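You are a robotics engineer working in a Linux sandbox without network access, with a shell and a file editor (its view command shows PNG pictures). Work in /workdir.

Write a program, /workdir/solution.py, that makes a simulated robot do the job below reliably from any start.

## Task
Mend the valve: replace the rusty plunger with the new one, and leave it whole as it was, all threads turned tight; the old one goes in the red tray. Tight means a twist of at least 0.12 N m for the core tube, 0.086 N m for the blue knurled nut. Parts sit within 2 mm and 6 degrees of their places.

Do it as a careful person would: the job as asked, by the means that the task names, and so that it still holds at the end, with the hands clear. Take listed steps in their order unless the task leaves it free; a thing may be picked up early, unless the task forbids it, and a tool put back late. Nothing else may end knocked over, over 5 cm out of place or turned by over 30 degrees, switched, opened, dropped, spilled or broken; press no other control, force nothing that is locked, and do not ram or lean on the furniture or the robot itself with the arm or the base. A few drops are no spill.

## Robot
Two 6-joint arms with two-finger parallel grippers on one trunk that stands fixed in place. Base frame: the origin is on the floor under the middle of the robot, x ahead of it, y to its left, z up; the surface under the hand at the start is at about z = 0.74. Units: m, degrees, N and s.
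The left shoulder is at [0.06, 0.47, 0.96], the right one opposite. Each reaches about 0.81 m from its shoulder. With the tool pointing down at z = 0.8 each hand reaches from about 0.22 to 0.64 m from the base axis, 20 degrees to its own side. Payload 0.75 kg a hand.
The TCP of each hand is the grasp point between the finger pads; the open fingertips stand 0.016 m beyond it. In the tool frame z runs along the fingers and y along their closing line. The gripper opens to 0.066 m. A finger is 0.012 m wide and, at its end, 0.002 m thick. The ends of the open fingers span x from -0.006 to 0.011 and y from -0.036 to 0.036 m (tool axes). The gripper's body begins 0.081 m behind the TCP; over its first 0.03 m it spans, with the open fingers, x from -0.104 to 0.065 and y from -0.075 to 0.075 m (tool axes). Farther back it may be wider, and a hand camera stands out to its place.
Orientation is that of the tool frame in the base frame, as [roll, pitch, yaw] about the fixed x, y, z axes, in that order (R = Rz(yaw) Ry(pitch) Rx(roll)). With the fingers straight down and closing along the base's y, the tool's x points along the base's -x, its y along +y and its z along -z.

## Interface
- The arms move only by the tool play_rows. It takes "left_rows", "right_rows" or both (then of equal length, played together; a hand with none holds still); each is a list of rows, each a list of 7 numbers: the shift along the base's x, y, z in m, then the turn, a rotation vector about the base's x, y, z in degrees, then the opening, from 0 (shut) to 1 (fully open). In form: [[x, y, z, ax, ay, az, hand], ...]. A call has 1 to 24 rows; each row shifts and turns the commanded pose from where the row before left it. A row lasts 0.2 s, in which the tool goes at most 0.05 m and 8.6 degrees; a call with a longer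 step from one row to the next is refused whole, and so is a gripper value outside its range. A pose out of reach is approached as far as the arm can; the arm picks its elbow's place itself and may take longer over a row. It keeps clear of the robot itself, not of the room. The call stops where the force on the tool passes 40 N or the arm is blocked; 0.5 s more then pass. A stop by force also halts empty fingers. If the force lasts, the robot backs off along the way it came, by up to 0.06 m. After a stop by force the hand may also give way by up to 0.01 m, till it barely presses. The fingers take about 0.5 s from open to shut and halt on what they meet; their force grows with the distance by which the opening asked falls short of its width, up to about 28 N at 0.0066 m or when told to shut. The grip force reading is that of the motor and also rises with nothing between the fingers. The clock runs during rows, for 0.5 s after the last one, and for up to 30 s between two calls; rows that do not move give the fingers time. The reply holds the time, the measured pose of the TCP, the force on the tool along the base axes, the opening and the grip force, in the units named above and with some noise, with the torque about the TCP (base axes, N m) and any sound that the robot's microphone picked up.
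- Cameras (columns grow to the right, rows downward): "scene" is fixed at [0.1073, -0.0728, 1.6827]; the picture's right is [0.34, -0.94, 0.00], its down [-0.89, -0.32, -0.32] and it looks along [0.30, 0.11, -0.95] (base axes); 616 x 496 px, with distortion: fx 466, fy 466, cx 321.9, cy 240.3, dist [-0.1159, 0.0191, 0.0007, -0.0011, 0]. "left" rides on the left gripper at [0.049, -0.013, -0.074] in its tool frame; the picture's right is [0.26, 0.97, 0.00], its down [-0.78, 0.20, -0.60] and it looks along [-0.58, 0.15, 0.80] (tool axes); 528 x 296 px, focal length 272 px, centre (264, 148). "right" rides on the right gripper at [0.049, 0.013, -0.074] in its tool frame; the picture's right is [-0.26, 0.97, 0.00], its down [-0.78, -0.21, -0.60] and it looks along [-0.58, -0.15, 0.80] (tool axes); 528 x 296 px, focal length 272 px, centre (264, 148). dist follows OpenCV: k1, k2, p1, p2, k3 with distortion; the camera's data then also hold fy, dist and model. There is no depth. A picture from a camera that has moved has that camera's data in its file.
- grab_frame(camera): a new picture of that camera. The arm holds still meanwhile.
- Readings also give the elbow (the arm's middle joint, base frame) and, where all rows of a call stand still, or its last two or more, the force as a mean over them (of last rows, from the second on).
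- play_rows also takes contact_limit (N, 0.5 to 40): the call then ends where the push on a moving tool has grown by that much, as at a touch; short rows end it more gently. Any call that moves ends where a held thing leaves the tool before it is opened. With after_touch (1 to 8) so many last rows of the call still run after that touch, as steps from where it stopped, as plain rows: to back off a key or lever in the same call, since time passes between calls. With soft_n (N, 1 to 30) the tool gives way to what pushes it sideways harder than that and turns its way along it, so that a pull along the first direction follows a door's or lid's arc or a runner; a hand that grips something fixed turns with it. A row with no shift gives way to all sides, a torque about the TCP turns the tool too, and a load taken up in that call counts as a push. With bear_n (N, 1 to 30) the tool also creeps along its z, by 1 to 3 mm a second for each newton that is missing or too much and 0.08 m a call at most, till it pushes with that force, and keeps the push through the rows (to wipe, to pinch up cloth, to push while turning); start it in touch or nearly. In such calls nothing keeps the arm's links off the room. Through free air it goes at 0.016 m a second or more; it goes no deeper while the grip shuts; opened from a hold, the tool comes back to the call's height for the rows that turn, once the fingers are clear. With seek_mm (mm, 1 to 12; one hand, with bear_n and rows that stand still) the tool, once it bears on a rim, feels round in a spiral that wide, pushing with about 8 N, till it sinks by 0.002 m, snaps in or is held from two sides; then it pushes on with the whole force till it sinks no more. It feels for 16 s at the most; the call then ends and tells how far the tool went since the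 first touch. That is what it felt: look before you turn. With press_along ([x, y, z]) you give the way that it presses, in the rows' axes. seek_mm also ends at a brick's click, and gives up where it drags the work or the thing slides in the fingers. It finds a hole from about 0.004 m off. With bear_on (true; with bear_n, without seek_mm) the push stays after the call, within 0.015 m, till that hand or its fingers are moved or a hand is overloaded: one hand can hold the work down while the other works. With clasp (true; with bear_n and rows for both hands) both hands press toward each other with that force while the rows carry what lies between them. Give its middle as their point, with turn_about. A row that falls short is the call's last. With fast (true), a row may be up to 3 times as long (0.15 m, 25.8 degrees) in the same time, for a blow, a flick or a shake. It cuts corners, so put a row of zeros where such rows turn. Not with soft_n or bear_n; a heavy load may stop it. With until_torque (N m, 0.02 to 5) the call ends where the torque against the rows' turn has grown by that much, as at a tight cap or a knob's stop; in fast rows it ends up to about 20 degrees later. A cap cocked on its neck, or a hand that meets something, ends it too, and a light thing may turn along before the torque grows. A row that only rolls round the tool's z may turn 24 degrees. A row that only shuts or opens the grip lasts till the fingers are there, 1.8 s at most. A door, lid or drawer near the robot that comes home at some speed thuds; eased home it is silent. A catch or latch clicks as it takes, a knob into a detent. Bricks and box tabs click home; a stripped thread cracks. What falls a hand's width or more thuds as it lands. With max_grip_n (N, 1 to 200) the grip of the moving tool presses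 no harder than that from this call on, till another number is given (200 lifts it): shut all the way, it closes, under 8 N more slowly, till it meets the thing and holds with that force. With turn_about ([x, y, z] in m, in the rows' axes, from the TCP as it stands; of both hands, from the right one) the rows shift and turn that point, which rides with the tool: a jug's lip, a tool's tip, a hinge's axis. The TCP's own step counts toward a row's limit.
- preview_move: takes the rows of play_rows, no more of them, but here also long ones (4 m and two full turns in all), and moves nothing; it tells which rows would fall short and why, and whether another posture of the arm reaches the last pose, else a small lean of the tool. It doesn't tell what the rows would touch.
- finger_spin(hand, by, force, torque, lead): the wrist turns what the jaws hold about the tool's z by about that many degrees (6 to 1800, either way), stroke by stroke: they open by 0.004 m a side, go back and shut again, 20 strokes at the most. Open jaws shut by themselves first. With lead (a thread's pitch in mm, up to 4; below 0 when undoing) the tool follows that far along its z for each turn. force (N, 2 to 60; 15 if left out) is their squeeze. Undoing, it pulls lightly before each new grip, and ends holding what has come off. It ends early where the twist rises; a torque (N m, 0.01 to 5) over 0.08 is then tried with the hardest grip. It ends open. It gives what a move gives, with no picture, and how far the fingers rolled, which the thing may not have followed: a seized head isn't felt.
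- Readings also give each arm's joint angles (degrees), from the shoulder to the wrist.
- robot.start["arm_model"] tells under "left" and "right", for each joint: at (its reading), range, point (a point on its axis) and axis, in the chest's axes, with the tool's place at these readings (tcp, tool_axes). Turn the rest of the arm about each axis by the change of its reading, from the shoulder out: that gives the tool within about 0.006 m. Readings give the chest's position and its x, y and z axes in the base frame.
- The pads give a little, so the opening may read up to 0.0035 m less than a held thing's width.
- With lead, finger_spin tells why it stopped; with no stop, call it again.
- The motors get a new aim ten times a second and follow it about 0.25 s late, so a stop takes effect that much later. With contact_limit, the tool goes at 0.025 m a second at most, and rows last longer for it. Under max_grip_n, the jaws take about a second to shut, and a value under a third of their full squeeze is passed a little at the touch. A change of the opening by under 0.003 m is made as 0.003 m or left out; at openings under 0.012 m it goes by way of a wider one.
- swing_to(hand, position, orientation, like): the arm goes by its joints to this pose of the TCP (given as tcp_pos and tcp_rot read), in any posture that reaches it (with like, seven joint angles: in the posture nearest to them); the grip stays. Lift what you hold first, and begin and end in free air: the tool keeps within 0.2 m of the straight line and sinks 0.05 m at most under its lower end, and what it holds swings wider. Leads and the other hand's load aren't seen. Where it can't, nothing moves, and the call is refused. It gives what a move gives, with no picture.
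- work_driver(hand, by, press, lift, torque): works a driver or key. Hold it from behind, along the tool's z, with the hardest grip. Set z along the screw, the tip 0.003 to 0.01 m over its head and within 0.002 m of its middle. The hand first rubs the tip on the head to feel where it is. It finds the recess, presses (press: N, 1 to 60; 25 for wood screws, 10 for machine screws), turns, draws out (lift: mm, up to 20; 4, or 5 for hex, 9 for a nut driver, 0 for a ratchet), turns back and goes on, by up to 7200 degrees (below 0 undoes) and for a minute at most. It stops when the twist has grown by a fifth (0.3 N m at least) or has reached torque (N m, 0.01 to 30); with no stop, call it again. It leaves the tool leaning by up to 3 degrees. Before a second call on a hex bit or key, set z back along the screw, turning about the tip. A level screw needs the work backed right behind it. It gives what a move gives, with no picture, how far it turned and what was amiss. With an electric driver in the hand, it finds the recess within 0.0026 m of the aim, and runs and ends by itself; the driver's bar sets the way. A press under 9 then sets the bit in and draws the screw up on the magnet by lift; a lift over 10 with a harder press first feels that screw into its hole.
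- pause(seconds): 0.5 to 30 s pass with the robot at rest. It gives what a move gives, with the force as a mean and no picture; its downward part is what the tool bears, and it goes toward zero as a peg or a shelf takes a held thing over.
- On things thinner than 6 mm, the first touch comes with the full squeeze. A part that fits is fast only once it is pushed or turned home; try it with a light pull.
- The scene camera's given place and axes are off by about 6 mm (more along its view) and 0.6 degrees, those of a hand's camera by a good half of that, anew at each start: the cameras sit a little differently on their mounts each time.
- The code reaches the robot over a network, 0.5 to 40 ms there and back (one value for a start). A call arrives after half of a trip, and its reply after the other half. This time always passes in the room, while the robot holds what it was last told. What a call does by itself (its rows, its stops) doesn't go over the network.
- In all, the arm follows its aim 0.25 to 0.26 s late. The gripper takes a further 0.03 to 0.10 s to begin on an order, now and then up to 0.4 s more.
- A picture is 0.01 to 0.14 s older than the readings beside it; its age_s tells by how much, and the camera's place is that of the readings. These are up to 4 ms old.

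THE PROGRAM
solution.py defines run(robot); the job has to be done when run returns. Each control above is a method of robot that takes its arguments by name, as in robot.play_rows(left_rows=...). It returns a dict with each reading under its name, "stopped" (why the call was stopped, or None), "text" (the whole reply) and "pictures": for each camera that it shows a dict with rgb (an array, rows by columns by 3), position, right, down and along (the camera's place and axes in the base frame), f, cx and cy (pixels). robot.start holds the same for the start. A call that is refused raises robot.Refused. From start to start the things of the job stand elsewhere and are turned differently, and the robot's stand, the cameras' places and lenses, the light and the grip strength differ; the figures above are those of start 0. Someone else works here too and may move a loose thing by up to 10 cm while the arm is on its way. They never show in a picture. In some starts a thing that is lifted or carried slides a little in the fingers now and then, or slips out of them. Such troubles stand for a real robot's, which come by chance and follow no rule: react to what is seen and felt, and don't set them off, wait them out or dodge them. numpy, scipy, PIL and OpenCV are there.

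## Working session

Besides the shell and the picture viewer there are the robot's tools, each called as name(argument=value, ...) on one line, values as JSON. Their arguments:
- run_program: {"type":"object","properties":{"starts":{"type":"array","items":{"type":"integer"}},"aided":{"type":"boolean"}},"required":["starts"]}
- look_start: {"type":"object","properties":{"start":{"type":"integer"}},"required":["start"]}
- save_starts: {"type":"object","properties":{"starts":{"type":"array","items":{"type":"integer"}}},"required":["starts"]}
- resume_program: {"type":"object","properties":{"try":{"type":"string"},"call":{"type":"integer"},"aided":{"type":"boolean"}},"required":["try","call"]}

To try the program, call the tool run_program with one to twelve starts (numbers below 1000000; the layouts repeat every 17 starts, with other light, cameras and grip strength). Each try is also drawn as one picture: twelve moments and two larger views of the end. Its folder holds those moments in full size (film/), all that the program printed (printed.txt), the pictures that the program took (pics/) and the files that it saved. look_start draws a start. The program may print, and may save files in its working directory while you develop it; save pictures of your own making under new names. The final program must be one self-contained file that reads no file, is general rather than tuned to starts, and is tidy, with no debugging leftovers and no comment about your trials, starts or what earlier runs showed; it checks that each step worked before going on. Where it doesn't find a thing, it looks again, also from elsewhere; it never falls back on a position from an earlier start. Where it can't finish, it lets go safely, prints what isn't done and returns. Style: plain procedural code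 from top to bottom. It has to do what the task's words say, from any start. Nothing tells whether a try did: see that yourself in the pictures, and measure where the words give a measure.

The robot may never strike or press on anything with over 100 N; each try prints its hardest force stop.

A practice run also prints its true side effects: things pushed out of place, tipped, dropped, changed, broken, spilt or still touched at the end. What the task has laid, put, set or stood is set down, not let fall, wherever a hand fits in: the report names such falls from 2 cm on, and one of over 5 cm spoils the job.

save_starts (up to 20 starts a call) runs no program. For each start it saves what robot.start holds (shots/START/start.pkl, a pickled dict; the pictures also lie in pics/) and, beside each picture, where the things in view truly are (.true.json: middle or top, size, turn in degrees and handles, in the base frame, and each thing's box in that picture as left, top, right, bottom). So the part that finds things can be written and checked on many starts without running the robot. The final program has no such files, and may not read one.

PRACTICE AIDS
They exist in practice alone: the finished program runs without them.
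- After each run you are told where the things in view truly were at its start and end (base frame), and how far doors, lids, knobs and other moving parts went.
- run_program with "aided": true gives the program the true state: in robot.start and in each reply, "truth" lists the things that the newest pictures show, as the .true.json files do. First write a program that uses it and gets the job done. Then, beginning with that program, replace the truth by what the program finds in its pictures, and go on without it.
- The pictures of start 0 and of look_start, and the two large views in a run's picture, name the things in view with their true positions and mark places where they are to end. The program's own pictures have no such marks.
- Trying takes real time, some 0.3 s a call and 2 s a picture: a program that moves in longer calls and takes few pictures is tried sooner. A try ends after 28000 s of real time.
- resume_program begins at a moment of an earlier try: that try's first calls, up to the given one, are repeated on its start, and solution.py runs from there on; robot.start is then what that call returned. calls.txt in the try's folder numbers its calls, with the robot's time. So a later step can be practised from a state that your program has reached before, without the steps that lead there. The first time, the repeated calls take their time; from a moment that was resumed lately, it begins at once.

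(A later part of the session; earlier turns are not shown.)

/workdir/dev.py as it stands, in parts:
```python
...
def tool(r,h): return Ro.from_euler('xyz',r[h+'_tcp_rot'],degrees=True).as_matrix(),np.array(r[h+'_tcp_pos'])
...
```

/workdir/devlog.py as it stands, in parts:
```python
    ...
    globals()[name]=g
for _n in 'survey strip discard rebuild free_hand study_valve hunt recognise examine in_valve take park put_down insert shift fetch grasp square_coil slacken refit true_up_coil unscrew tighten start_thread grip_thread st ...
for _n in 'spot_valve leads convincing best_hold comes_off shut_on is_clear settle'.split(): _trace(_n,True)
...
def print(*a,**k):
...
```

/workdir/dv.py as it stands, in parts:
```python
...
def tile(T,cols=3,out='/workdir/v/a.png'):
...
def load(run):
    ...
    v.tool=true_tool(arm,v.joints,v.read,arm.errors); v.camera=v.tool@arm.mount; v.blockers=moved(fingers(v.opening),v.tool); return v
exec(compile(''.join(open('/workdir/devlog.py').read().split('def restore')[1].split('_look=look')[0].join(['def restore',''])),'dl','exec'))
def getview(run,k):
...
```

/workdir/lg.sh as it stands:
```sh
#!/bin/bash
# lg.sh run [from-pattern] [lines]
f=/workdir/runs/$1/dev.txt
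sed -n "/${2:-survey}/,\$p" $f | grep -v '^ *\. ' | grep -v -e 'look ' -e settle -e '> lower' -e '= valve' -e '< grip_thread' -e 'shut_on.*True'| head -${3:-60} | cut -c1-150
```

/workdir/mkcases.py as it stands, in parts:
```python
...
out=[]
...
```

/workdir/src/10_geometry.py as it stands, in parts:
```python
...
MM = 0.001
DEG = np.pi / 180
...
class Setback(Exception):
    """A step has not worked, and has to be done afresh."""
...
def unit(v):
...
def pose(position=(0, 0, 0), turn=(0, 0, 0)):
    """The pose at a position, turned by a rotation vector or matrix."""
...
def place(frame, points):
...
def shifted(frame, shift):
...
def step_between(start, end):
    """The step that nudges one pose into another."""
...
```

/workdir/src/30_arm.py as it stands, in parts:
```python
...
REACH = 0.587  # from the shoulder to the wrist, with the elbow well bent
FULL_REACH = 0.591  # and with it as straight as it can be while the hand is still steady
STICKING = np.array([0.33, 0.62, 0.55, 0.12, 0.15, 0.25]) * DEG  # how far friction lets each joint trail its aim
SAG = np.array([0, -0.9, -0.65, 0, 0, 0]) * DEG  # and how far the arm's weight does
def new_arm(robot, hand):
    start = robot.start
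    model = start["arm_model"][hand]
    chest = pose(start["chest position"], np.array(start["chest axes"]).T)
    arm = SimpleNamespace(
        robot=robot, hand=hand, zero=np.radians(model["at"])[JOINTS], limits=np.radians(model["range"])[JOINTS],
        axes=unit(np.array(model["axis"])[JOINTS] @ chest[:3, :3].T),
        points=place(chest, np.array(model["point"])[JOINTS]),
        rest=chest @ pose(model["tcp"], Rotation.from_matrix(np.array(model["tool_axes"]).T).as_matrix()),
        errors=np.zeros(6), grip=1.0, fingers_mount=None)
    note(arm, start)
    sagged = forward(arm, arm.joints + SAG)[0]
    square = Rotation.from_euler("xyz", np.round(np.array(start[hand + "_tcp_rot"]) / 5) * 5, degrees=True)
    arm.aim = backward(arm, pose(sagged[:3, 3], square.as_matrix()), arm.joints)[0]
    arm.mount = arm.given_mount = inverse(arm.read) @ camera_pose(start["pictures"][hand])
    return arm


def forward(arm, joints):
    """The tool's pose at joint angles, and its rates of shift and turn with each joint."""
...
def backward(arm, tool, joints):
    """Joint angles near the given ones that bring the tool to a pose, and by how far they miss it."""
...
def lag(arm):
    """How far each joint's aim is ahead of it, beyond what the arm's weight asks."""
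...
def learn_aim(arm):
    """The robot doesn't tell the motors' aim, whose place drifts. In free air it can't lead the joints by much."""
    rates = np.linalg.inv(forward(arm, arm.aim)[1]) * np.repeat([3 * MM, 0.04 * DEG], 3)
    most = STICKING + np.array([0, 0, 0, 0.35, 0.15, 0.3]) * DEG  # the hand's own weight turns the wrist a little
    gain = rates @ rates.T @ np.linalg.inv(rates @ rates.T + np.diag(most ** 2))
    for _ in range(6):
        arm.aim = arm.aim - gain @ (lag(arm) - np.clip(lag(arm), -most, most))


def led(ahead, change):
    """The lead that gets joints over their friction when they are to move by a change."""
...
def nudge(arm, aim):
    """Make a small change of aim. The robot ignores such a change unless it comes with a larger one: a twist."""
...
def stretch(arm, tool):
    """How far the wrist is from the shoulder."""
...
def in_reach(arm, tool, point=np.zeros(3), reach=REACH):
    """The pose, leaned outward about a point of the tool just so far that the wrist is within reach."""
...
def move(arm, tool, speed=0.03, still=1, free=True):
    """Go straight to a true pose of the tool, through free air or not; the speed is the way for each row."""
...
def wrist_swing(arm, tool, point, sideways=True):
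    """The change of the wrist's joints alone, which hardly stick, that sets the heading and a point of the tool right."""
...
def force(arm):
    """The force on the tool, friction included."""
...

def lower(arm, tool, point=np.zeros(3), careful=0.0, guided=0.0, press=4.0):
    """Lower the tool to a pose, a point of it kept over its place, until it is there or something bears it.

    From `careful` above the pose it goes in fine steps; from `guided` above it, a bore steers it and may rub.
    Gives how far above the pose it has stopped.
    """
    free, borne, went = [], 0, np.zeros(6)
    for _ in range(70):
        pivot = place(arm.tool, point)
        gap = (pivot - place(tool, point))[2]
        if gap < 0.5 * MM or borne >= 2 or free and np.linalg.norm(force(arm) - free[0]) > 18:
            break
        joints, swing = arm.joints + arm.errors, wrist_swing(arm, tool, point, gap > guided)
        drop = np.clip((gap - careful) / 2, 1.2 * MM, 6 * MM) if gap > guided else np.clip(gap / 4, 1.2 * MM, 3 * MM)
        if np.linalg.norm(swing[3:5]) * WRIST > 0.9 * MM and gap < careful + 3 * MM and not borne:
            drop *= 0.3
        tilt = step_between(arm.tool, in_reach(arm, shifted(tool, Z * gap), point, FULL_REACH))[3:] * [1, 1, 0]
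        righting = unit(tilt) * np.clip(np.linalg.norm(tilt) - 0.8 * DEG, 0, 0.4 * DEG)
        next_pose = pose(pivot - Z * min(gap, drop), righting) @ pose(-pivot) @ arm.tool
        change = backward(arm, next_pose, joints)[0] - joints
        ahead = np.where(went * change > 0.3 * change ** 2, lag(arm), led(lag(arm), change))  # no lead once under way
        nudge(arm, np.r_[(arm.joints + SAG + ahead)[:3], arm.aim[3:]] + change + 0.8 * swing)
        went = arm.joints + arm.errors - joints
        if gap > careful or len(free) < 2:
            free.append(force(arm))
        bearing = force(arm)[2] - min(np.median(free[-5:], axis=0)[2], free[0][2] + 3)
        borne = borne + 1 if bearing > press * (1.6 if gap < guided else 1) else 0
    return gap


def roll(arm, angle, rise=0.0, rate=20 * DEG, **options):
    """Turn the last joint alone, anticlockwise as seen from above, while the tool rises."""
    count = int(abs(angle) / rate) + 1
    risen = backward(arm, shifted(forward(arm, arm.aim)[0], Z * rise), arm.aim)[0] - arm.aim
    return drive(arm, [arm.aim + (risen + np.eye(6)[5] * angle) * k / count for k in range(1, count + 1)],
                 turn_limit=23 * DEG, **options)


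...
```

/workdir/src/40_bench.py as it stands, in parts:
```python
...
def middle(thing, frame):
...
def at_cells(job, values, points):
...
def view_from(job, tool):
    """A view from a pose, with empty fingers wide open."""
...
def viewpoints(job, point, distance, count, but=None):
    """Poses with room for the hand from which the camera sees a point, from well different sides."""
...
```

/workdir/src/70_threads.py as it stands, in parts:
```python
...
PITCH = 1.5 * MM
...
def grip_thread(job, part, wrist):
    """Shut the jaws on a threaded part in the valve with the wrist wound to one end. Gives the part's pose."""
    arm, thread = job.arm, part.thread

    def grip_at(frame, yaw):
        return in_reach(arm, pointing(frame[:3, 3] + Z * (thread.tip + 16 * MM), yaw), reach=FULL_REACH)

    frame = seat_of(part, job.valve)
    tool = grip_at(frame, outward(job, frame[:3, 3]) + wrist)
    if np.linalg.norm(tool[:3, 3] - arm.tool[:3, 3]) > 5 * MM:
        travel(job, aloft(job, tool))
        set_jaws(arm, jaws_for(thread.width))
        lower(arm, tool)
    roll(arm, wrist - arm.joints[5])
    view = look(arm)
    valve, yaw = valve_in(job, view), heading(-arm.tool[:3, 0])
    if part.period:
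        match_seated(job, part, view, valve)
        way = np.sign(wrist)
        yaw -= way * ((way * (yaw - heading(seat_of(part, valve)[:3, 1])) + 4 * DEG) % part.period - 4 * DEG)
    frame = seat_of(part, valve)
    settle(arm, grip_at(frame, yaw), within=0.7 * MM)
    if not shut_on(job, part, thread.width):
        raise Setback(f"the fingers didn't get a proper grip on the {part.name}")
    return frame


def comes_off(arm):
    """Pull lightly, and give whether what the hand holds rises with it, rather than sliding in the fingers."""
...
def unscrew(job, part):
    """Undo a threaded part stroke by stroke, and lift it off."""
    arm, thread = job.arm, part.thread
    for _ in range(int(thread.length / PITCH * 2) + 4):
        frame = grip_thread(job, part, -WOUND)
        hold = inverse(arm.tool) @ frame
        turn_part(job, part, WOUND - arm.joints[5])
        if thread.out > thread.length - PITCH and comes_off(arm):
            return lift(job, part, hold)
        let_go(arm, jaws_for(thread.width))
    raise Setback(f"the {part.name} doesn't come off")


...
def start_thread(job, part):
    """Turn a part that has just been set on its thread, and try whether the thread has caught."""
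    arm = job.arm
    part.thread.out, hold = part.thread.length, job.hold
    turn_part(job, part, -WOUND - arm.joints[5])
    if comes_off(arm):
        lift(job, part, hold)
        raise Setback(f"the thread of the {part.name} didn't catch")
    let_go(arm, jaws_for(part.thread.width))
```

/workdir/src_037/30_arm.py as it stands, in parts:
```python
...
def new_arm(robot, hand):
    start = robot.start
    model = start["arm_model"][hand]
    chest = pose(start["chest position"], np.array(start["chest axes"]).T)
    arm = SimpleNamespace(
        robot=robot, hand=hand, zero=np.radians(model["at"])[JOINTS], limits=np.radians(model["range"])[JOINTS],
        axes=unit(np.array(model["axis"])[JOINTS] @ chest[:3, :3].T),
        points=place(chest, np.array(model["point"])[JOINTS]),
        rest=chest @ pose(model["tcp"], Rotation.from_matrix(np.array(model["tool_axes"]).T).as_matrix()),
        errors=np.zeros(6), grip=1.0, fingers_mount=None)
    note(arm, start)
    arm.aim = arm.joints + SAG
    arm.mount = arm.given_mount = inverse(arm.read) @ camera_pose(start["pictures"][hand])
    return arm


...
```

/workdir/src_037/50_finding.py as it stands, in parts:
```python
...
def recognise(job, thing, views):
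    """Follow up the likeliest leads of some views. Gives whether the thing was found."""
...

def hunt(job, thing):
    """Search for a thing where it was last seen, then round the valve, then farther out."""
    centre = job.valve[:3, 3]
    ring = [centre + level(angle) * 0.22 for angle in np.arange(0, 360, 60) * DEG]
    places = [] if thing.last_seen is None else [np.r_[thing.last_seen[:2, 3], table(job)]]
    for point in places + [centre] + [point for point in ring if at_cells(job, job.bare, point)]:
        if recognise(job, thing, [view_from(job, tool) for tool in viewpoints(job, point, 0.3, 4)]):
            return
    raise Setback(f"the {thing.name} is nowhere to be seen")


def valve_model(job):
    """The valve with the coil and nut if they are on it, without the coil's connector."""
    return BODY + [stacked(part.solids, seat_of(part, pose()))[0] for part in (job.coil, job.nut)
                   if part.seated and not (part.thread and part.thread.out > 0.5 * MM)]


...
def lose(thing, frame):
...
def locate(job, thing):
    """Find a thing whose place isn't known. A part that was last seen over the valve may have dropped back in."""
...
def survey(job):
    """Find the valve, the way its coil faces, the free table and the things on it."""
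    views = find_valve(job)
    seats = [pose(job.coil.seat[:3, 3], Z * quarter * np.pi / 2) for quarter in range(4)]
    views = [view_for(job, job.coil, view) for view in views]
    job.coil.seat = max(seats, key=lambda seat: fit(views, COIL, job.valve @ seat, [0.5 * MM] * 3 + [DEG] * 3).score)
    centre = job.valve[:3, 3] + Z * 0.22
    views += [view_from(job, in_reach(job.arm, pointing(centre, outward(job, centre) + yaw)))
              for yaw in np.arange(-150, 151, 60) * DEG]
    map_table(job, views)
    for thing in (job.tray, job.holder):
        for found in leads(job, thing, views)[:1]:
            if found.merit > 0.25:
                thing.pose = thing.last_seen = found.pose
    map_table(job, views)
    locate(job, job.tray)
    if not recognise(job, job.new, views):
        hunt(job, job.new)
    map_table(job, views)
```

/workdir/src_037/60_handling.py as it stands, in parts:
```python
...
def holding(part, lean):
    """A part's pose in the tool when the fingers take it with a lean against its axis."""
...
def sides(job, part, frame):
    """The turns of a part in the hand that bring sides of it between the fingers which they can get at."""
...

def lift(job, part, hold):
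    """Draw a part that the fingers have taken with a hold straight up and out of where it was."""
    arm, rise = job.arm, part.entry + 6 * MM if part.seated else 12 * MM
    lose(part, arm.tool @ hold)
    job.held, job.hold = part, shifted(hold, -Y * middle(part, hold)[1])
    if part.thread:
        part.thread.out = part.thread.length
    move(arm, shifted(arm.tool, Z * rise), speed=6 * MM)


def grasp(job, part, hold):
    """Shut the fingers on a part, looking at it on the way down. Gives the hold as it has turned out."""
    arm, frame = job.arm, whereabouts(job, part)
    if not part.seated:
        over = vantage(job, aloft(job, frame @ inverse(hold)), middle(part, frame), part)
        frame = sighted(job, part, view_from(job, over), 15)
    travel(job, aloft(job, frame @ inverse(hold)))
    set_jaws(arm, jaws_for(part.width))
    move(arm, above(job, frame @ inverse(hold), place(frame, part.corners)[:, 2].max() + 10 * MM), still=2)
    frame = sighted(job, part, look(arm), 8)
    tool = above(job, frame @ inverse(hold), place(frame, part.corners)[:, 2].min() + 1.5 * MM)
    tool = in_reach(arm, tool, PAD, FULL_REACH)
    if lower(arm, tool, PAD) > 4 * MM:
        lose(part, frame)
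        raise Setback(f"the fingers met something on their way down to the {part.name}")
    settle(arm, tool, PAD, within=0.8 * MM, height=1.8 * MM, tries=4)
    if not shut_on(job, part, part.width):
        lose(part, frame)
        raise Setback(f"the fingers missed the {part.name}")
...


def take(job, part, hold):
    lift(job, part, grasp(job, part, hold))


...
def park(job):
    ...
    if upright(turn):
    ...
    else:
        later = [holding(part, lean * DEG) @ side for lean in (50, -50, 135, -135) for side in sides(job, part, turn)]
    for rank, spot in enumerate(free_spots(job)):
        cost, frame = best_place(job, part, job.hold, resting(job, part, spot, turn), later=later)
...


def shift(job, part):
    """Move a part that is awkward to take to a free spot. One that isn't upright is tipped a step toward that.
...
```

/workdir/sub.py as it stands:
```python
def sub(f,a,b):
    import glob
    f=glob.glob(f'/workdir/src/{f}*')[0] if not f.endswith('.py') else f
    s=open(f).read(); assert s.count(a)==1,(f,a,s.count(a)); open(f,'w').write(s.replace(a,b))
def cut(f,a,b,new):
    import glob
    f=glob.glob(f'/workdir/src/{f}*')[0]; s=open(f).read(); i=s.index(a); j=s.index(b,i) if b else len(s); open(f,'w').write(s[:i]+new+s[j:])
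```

```bash
cd /workdir; cat > e.py <<'E'
from sub import *
sub('30','''    sagged = forward(arm, arm.joints + SAG)[0]
    square = Rotation.from_euler("xyz", np.round(np.array(start[hand + "_tcp_rot"]) / 5) * 5, degrees=True)
    arm.aim = backward(arm, pose(sagged[:3, 3], square.as_matrix()), arm.joints)[0]
''','''    arm.aim = arm.joints + SAG
''')
sub('30','''[3 * MM, 0.04 * DEG], 3)
    most = STICKING + np.array([0, 0, 0, 0.35, 0.15, 0.3]) * DEG  # the hand's own weight turns the wrist a little
''','''[3 * MM, 0.07 * DEG], 3)
    most = np.maximum(STICKING, 0.22 * DEG)
''')
sub('70','''        lower(arm, tool)
    roll(arm, wrist - arm.joints[5])
''','''        lower(arm, tool)
    elif stretch(arm, tool) > REACH - 0.02:  # a stretched arm sways as its wrist rolls
        move(arm, shifted(tool, Z * 8 * MM))
    roll(arm, wrist - arm.joints[5])
''')
sub('70','within=0.7 * MM)','within=0.7 * MM, tries=24)')
# park: the holds that will be needed later
sub('60','''        later = [holding(part, lean * DEG) @ side for lean in (50, -50, 135, -135) for side in sides(job, part, turn)]
''','''        lean = (135 if turn[2, 2] < -0.9 else 50) * DEG
        later = [holding(part, way * lean) @ side for way in (1, -1) for side in sides(job, part, turn)]
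''')
E
python e.py; python t33.py 2>&1 | tail -30
```

```text
036_start0/  1 [-0.2 -0.5 27. ] [-0.4  0.  32.3] [-0.6 -0.4 49.6] [-4.   1.6] 
036_start10  4 [-0.3 -0.5 26.2] [-0.3 -0.9 32.8] [ 0.8 -2.4 81. ] [-0.7 -0.5] 
036_start11  4 [-0.6 -0.4 26. ] [-1.4  0.3 31.1] [-1.6  0.1 77.6] [-0.8  1. ] 
036_start12  4 [ 0.1  0.2 26.6] [-0.6  0.3 32.4] [ 0.5 -0.3 81.1] [-0.9 -0.1] 
036_start13  4 [-0.5  0.8 27.1] [-1.5  0.9 31.8] [-1.6  1.2 78.5] [-0.1  0.6] 
036_start15  4 [-0.2  0.1 25.6] [-1.3  1.1 30.4] [-2.8  2.2 76.1] [0.6 0.5] 
036_start16  4 [-0.4 -0.2 25.3] [-1.6  0.2 30. ] [-2.4  0.8 77.5] [0.1 0.7] 
036_start2/  4 [-0.2 -0.2 27.1] [-1.  -1.5 37.7] [-0.3 -3.  87.7] [-1.  -0.7] LOST
036_start4/  4 [-0.1  0.4 26.6] [-0.7  0.8 34.8] [-0.3  0.5 84.4] [-0.8 -0.4] 
036_start6/  5 [-0.6 -0.5 25.2] [-0.9 -0.6 29.3] [ 0.5 -2.1 78.9] [-0.6  0.2] 
036_start8/  5 [-0.7  1.  26.3] [-0.8  0.7 34.2] [-0.1  0.1 81.3] [-0.5  1. ] 
037_start0/  4 [-0.2 -1.4 27.6] [ 0.  -2.2 35.3] [ 2.6 -5.3 85.5] [-0.7 -0.6] 
037_start11  4 [-0.2 -0.1 27.9] [-1.3  0.3 31.2] [-1.2 -1.4 80.4] [-1.3  1. ] 
037_start12  4 [ 0.6 -1.4 27.1] [ 1.4 -2.7 36.9] [ 4.7 -5.4 86.5] [-0.9 -1.1] 
037_start16  4 [ 0.  -0.6 26.3] [-0.9 -0.6 30.8] [-1.  -0.7 79.9] [-0.7  0.8] 
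037_start18  4 [-0.1  0.  26.3] [-0.2 -0.5 38. ] [ 2.1 -3.1 87.9] [-0.9 -0.5] LOST
037_start22  4 [-0.5 -0.3 26.1] [-0.9 -0.2 35.1] [-0.9 -0.4 82.7] [-0.6  0.5] 
037_start24  4 [-0.1  1.2 24. ] [-0.9  1.8 26.6] [-1.1  1.8 73.1] [-0.5  0.7] 
037_start26  5 [-1.4  0.5 27.2] [-1.8  1.  31.6] [-3.   2.  72.8] [ 1.1 -0.8] 
037_start27  4 [ 0.2  0.3 26.9] [ 0.5 -0.3 34.4] [ 2.  -1.7 84. ] [-0.9 -0.4] LOST
037_start29  4 [ 0.  -0.8 26.4] [ 0.2 -1.1 34.7] [ 0.5 -1.5 82.5] [-0.7 -0.3] 
037_start50  4 [-0.3 -1.1 25.7] [-1.5 -0.2 29.5] [-2.2  0.6 76.4] [0.5 0.4] 
037_start9/  4 [-0.7 -0.2 28.5] [ 0.1 -1.9 40.5] [-0.5 -1.6 78.9] [ 1.7 -3. ] 
```

```bash
cd /workdir; ./lg.sh 037_start18 '> unscrew core tube' 70 | cut -c1-130; grep -n "look " runs/037_start18/dev.txt | sed -n '30,50p' | tr -s ' ' | tr '\n' ';'
```

```text
  > unscrew core tube call 235
    > grip_thread core tube -2.793 call 235
      < lower -7.933e-05
      = match fit 0.73 m0.00 n303 <[380.3 153.3 796.8] z[  1   0 100] y150>
    > grip_thread core tube -2.793 call 263
      = match fit 0.74 m0.00 n303 <[380.3 153.1 798.2] z[  1   0 100] y143>
    > grip_thread core tube -2.793 call 272
      = match fit 0.74 m0.00 n297 <[380.4 153.3 799.4] z[  1   0 100] y-158>
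    = comes_off  -> False
    > grip_thread core tube -2.793 call 284
      = match fit 0.74 m0.00 n301 <[380.6 153.  800.7] z[  1   0 100] y-157>
    = comes_off  -> True
  > park  call 293
    = hold core tube True <[-0.1  0.2 25.6] z[   2    0 -100] y151> chg [ 0.1  0.2  0.1  0.1 -0.9 -0. ]
    = is_clear  -> True
    > put_down <[305.2 293.6 740.8] z[  0   0 100] y0> call 297
      < lower 0.006515
      = convincing fit 0.56 m0.51 n176 <[306.8 293.4 740. ] z[  0   0 100] y-1> -> True
  > in_valve spring call 317
    = match fit 0.21 m0.00 n41 <[379.1 153.3 820.7] z[  0   0 100] y90>
    = match fit 0.29 m0.00 n48 <[379.4 153.3 821.6] z[  0   0 100] y90>
  < in_valve False
! strip the spring isn't in its place
##### Setback: the spring isn't in its place call 327
> free_hand  call 327
> strip  call 328
  > in_valve spring call 328
    = match fit 0.21 m0.00 n40 <[380.5 154.5 820.8] z[  0   0 100] y90>
    = match fit 0.24 m0.00 n43 <[379.  153.1 820.3] z[  0   0 100] y90>
  < in_valve False
  > hunt spring call 335
    > recognise spring call 347
      = leads spring -> 
    < recognise False
    > recognise spring call 360
      = leads spring -> 
    < recognise False
    > recognise spring call 374
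      = leads spring -> fit 0.23 m-0.16 n100 <[595.5 248.2 740.9] z[  0   0 100] y-1> | fit 0.21 m-0.18 n76 <[609.5 306.8 741.4] z
    < recognise False
    > recognise spring call 388
      = leads spring -> 
    < recognise False
    > recognise spring call 401
      = leads spring -> fit 0.25 m0.01 n49 <[ 319.6 -245.4  747. ] z[ 13 -99   0] y-79> | fit 0.19 m-0.01 n24 <[ 237.6 -254.9  740
    < recognise False
  ! hunt the spring is nowhere to be seen
! strip the spring is nowhere to be seen
##### Setback: the spring is nowhere to be seen call 401
> free_hand  call 401
> strip  call 402
  > in_valve spring call 402
    = match fit 0.24 m0.00 n40 <[379.7 153.9 820.2] z[  0   0 100] y90>
    = match fit 0.30 m0.00 n48 <[379.5 153.2 822. ] z[  0   0 100] y90>
  < in_valve False
  > hunt spring call 409
    > recognise spring call 422
      = leads spring -> 
    < recognise False
    > recognise spring call 435
      = leads spring -> 
    < recognise False
    > recognise spring call 449
      = leads spring -> fit 0.24 m-0.16 n100 <[595.3 249.3 740.9] z[  0   0 100] y-3> | fit 0.21 m-0.19 n77 <[610.8 308.1 741.4] z
    < recognise False
    > recognise spring call 463
      = leads spring -> 
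    < recognise False
    > recognise spring call 476
      = leads spring -> fit 0.28 m0.04 n42 <[ 301.3 -244.7  746.8] z[-39 -92   0] y-123> | fit 0.20 m-0.03 n24 <[ 221.8 -268.2  74
317: look 29 call 235;342: look 30 call 256;357: look 31 call 265;372: look 32 call 274;391: look 33 call 286;408: look 34 call 297;433: look 35 call 317;442: look 36 call 324;447: look 37 call 327;459: look 38 call 332;464: look 39 call 335;471: look 40 call 338;474: look 41 call 341;477: look 42 call 344;480: look 43 call 347;486: look 44 call 351;489: look 45 call 354;492: look 46 call 357;495: look 47 call 360;501: look 48 call 365;504: look 49 call 368;
```

```bash
cd /workdir; cat > t38.py <<'E'
from dv import *
T=[]
for run,ks in (('037_start18',(34,35,36)),('037_start27',(34,35,36))):
    for k in ks:
        job,v=getview(run,k); im=np.clip(v.image,0,255).astype(np.uint8)[::-1,::-1]
        T.append(np.ascontiguousarray(im))
tile(T,3)
E
python t38.py; ls runs/037_start18/film; sed -n '400,410p' runs/037_start18/dev.txt | cut -c1-200
```

```text
00_0s.png
01_40s.png
02_106s.png
03_151s.png
04_210s.png
05_291s.png
06_451s.png
07_631s.png
08_822s.png
09_966s.png
10_1136s.png
11_1280s.png
    .  468.9 [380.4 152.6 826.9] tilt [-0.6 -0. ] q6 160 F [3.2, -4.2, 0.6] Tz -0.05 op 0.0355 27.0  
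      .  470.1 [380.4 153.  827.1] tilt [-0.9 -0.3] q6 159 F [2.0, -1.3, -0.3] Tz -0.06 op 0.0355 26.6  
      .  471.4 [380.3 152.5 838.8] tilt [-1.1 -0.2] q6 159 F [0.2, -0.3, -5.1] Tz -0.1 op 0.0355 26.3  
    = comes_off  -> True
    .  473.8 [382.6 149.9 888.7] tilt [-0.9 -0.5] q6 160 F [-0.2, -0.1, -4.5] Tz -0.04 op 0.0355 26.9  
  > park  call 293
    .  481.6 [309.4 291.2 888.7] tilt [-1.   0.1] q6 7 F [3.5, -2.2, -3.2] Tz 0.06 op 0.0355 26.7  
    .  482.6 [306.1 295.5 880.7] tilt [-0.2  0.2] q6 7 F [3.8, -1.7, -2.8] Tz 0.01 op 0.0355 27.2  
    look 34 call 297
    = hold core tube True <[-0.1  0.2 25.6] z[   2    0 -100] y151> chg [ 0.1  0.2  0.1  0.1 -0.9 -0. ]
    = is_clear  -> True
```

View /workdir/v/a.png

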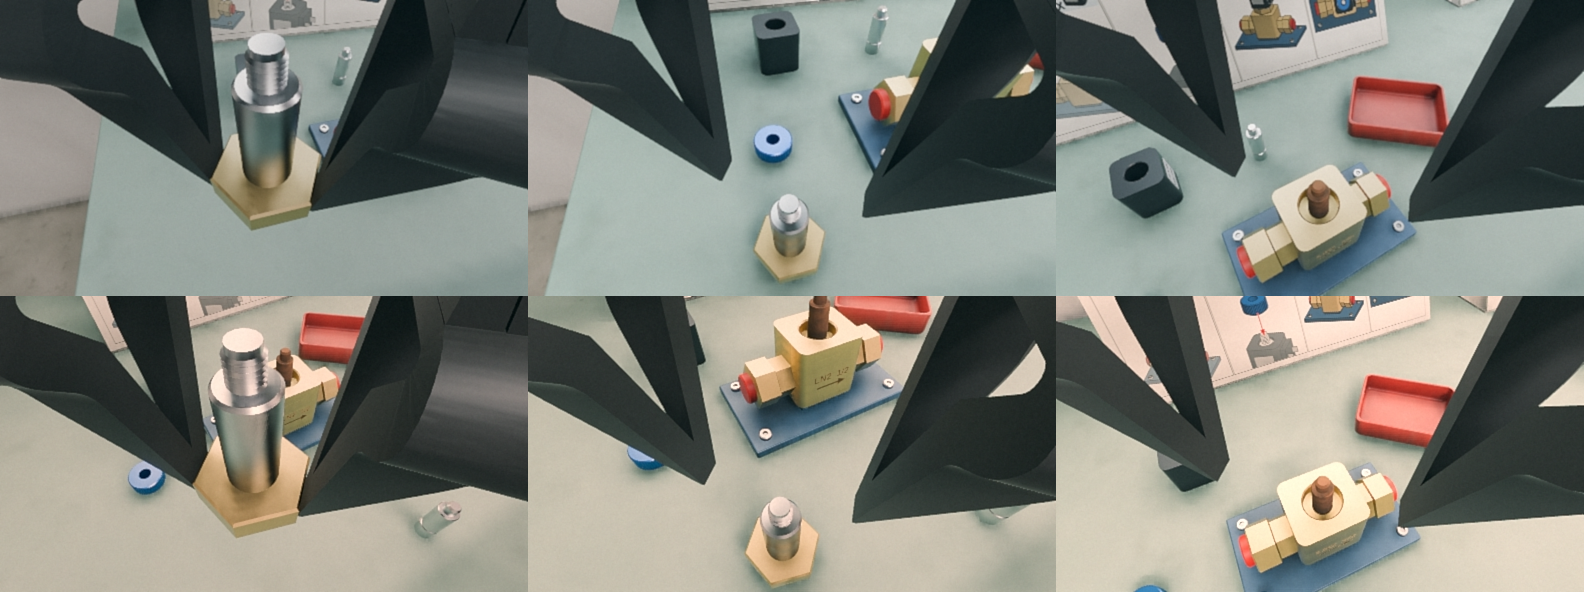

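```bash
cd /workdir; python - <<'E'
import pickle,glob
for r in ('037_start18','037_start27','036_start2','037_start0'):
    last=None
    for f in sorted(glob.glob(f'runs/{r}/views/*.pkl')):
        d=pickle.load(open(f,'rb')); t={k:v.get('centre',v.get('middle')) for k,v in d['truth'].items() if 'spring' in k}
        if t!=last: print(r,f[-7:-4],d['stack'][-2:],t)
        last=t
print(list(d['truth']))
E
grep -v '^ *\. .*[0-9]  $' runs/037_start18/dev.txt | grep '^ *\. ' | cut -c1-220 | head; echo; grep -v '^ *\. .*[0-9]  $' runs/036_start2/dev.txt | grep '^ *\. ' | cut -c1-220 | head -5;  grep -v '^ *\. .*[0-9]  $' runs/037_start27/dev.txt | grep '^ *\. ' | cut -c1-220 | head -5
```

```text
037_start18 000 ['survey'] {}
037_start27 000 ['survey'] {}
036_start2 000 ['survey'] {}
036_start2 036 ['strip', 'in_valve'] {'plunger spring': [0.528, 0.227, 0.748]}
036_start2 053 ['refit', 'insert'] {'plunger spring': [0.373, 0.205, 0.854]}
036_start2 054 ['refit', 'insert'] {'plunger spring': [0.374, 0.205, 0.849]}
036_start2 055 ['refit', 'in_valve'] {'plunger spring': [0.375, 0.205, 0.828]}
037_start0 000 ['survey'] {}
037_start0 035 ['park', 'put_down'] {'plunger spring': [0.424, 0.105, 0.828]}
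037_start0 038 ['strip', 'park'] {'plunger spring': [0.528, 0.218, 0.852]}
037_start0 039 ['park', 'put_down'] {'plunger spring': [0.529, 0.216, 0.748]}
037_start0 050 ['refit', 'insert'] {'plunger spring': [0.424, 0.105, 0.857]}
037_start0 051 ['refit', 'insert'] {'plunger spring': [0.428, 0.105, 0.846]}
037_start0 052 ['refit', 'in_valve'] {'plunger spring': [0.425, 0.105, 0.828]}
['new plunger', 'black coil', 'core tube', 'blue knurled nut', 'reject tray', 'plunger holder', 'red tray', 'red lead', 'blue lead', 'blue plug', 'valve leaflet', 'red plug', 'plunger spring', 'rusty plunger']

      .  483.4 [504.7 145.5 876.8] tilt [-0.5  1. ] q6 -41 F [1.2, -0.3, -4.8] Tz 0.06 op 0.0354 32.8  heard: thud
```

```bash
cd /workdir; cat > e.py <<'E'
from sub import *
cut('30','def lower(','def roll(','''def creep(arm, tool, point, rise, went, steer=True):
    """Go a small step up or down, while the wrist keeps a point of the tool in line with its place at a pose.

    Takes how far the joints went in the step before, and gives how far in this one.
    """
    joints, pivot = arm.joints + arm.errors, place(arm.tool, point)
    alongside = in_reach(arm, shifted(tool, Z * (pivot - place(tool, point))), point, FULL_REACH)
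    tilt = step_between(arm.tool, alongside)[3:] * [1, 1, 0]
    righting = unit(tilt) * np.clip(np.linalg.norm(tilt) - 0.8 * DEG, 0, 0.4 * DEG)
    change = backward(arm, pose(pivot + Z * rise, righting) @ pose(-pivot) @ arm.tool, joints)[0] - joints
    ahead = np.where(went * change > 0.3 * change ** 2, lag(arm), led(lag(arm), change))  # no lead once under way
    ahead[3:] = np.clip(lag(arm)[3:], -0.4 * DEG, 0.4 * DEG)  # the wrist gives way to a bore
    nudge(arm, arm.joints + SAG + ahead + change + 0.8 * wrist_swing(arm, tool, point, steer))
    return arm.joints + arm.errors - joints


def lower(arm, tool, point=np.zeros(3), careful=0.0, guided=0.0, press=4.0):
    """Lower the tool to a pose, a point of it kept over its place, until it is there or something bears it.

    From `careful` above the pose it goes in fine steps; from `guided` above it, a bore steers it and may rub.
    Gives how far above the pose it has stopped.
    """
    free, borne, went = [], 0, np.zeros(6)
    for _ in range(70):
        *aside, gap = place(arm.tool, point) - place(tool, point)
        if gap < 0.5 * MM or borne >= 2 or free and np.linalg.norm(force(arm) - free[0]) > 18:
            break
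        drop = np.clip((gap - careful) / 2, 1.2 * MM, 6 * MM) if gap > guided else np.clip(gap / 4, 1.2 * MM, 3 * MM)
        if np.linalg.norm(aside) > 0.9 * MM and guided < gap < careful + 3 * MM and not borne:
            drop *= 0.3
        went = creep(arm, tool, point, -min(gap, drop), went, gap > guided)
        if gap > careful or len(free) < 2:
            free.append(force(arm))
        bearing = force(arm)[2] - min(np.median(free[-5:], axis=0)[2], free[0][2] + 3)
        borne = borne + 1 if bearing > press * (1.6 if gap < guided else 1) else 0
    return gap


def draw_up(arm, start, point, height):
    """Raise the tool to a height over a pose, a point of it kept over its place."""
    went = np.zeros(6)
    for _ in range(int(height / MM)):
        if arm.tool[2, 3] < start[2, 3] + height:
            went = creep(arm, start, point, 3 * MM, went)


''')
cut('60','def lift(','def grasp','''def lift(job, part, hold, start):
    """Draw a part that the fingers have taken with a hold straight up from where the hand was at the start."""
    arm, seated = job.arm, part.seated
    lose(part, arm.tool @ hold)
    job.held, job.hold = part, shifted(hold, -Y * middle(part, hold)[1])
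    if part.thread:
        part.thread.out = part.thread.length
    if seated:
        draw_up(arm, start, hold[:3, 3], part.entry + 4 * MM)
    else:
        move(arm, shifted(arm.tool, Z * 12 * MM), speed=6 * MM)


''')
sub('60','''    lift(job, part, grasp(job, part, hold))
''','''    hold = grasp(job, part, hold)
    lift(job, part, hold, job.arm.tool)
''')
sub('70','''        if thread.out > thread.length - PITCH and comes_off(arm):
            return lift(job, part, hold)
''','''        start = arm.tool
        if thread.out > thread.length - PITCH and comes_off(arm):
            return lift(job, part, hold, start)
''')
sub('70','''    if comes_off(arm):
        lift(job, part, hold)
''','''    start = arm.tool
    if comes_off(arm):
        lift(job, part, hold, start)
''')
sub('50','''    """Search for a thing where it was last seen, then round the valve, then farther out."""''','''    """Search for a thing where it was last seen, then round the valve, then farther out. Gives whether it was found."""''')
cut('50','    for point in places + [centre]','def valve_model','''    return any(recognise(job, thing, [view_from(job, tool) for tool in viewpoints(job, point, 0.3, 4)])
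               for point in places + [centre] + [point for point in ring if at_cells(job, job.bare, point)])


''')
sub('50','''        else:
            hunt(job, thing)

''','''        elif not hunt(job, thing):
            if thing is job.spring and job.tube.pose is not None:  # it may have come up inside the core tube
                thing.last_seen = job.tube.pose
                shift(job, job.tube)
            raise Setback(f"the {thing.name} is nowhere to be seen")

''')
sub('50','''        hunt(job, job.new)
''','''        locate(job, job.new)
''')
sub('devlog.py',"stroke_in lower'","stroke_in lower draw_up'")
E
python e.py; cat t35.py; cat mkcases.py
```

```text
import dv; from dv import *
import sys,collections
C=pickle.load(open('/tmp/cases.pkl','rb'))
def cases(name,tilt,n):
    L=[c for c in C if c[2]==name and abs(c[5]-tilt)<20]; L=L[::max(1,len(L)//n)]; out=[]
    for run,k,a,c,yaw,t in L:
        job,v=getview(run,k); th=getattr(job,a); view_for(job,th,v)
        turn=pose(turn=Z*yaw) if tilt==0 else pose(turn=Z*(yaw+np.pi/2))@pose(turn=Y*tilt*DEG)
        f=grounded(job,th,turn,c)
        if len(visible_edges(v,th.solids,f)[0])>40: out.append((run,k,job,v,th,f))
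    return out
def test(L,fn,show=False):
    rng=np.random.default_rng(0); E=[];T=[];S=[]
    for run,k,job,v,th,f in L:
        g=nudged(f,np.r_[rng.normal(0,2.5*MM,2),0,0,0,rng.normal(0,3*DEG)]); v.maps=None
        r=fn(job,th,v,g); e=np.linalg.norm((middle(th,r.pose)-middle(th,f))[:2])*1e3; E.append(e); S.append((r.score,r.merit))
        if show and (e>3.2 or not convincing(r)):
            t=draw(v,[(th.solids,r.pose)],scale=3,auto=(240,300),color=(255,0,0)); cv2.putText(t,'%s %d %.0f %.2f %.2f'%(run[-2:],k,e,r.score,r.merit),(5,20),0,.55,(0,0,0),2); T.append(t)
    E=np.array(E);S=np.array(S); print('n',len(E),'med %.1f'%np.median(E),'>3.2:',(E>3.2).sum(),'>5:',(E>5).sum(),'score',np.percentile(S[:,0],[0,10,50]),'merit',np.percentile(S[:,1],[0,10,50]))
    if T: tile(T[:24],8)
def old(job,th,v,g):
    r=match(v,th.solids,[g],15,ON_FLOOR); r.merit=r.score*stands_out(job,th,r.pose,[v],[unexplained(job,v)]); return r
if __name__=='__main__':
    for name,tilt in (('new',0),('new',90),('tube',0),('spring',0),('old',0),('nut',0),('coil',0)):
        L=cases(name,tilt,70 if name=='new' else 30); print(name,tilt)
        for es in (14,9,6):
            dv.EDGE_STEP=es; test(L,old)
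# cases: (run,k,name,true pose in my frame) for free-standing things seen in close views
from dv import *
NAMES={'new plunger':'new','rusty plunger':'old','core tube':'tube','black coil':'coil','blue knurled nut':'nut','plunger spring':'spring'}
out=[]
for run in runs('03[6-9]_*')+runs('04*'):
    try: job0,v0=getview(run,14)
    except Exception: continue
    t=v0.truth['core tube']; tv=pose([*t['centre'][:2],0.74],Z*t['yaw']*DEG)
    d=(heading(job0.valve[:3,0])-t['yaw']*DEG+np.pi/4)%(np.pi/2)-np.pi/4
    A=pose(job0.valve[:3,3],Z*d)@pose(-tv[:3,3])
    for k,job,v in allviews(run):
        if k<14 or not ({'grasp','put_down','examine'}&set(v.stack)) or job.held is not None: continue
        for n,a in NAMES.items():
            t=v.truth.get(n); th=getattr(job,a)
            if t is None or th.seated or t['foot_top_z'][0]>0.75: continue
            c=place(A,np.array(t['centre'])); p=project(v,c)
            if np.linalg.norm(c-v.tool[:3,3])<0.16 and in_picture(v,p,25) and np.linalg.norm(p-[264,130])<110:
                out.append((run,k,a,c,t['yaw']*DEG+d,t['tilt']))
pickle.dump(out,open('/tmp/cases.pkl','wb'))
import collections; print(collections.Counter((c[2],round(c[5]/45)*45) for c in out))
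```

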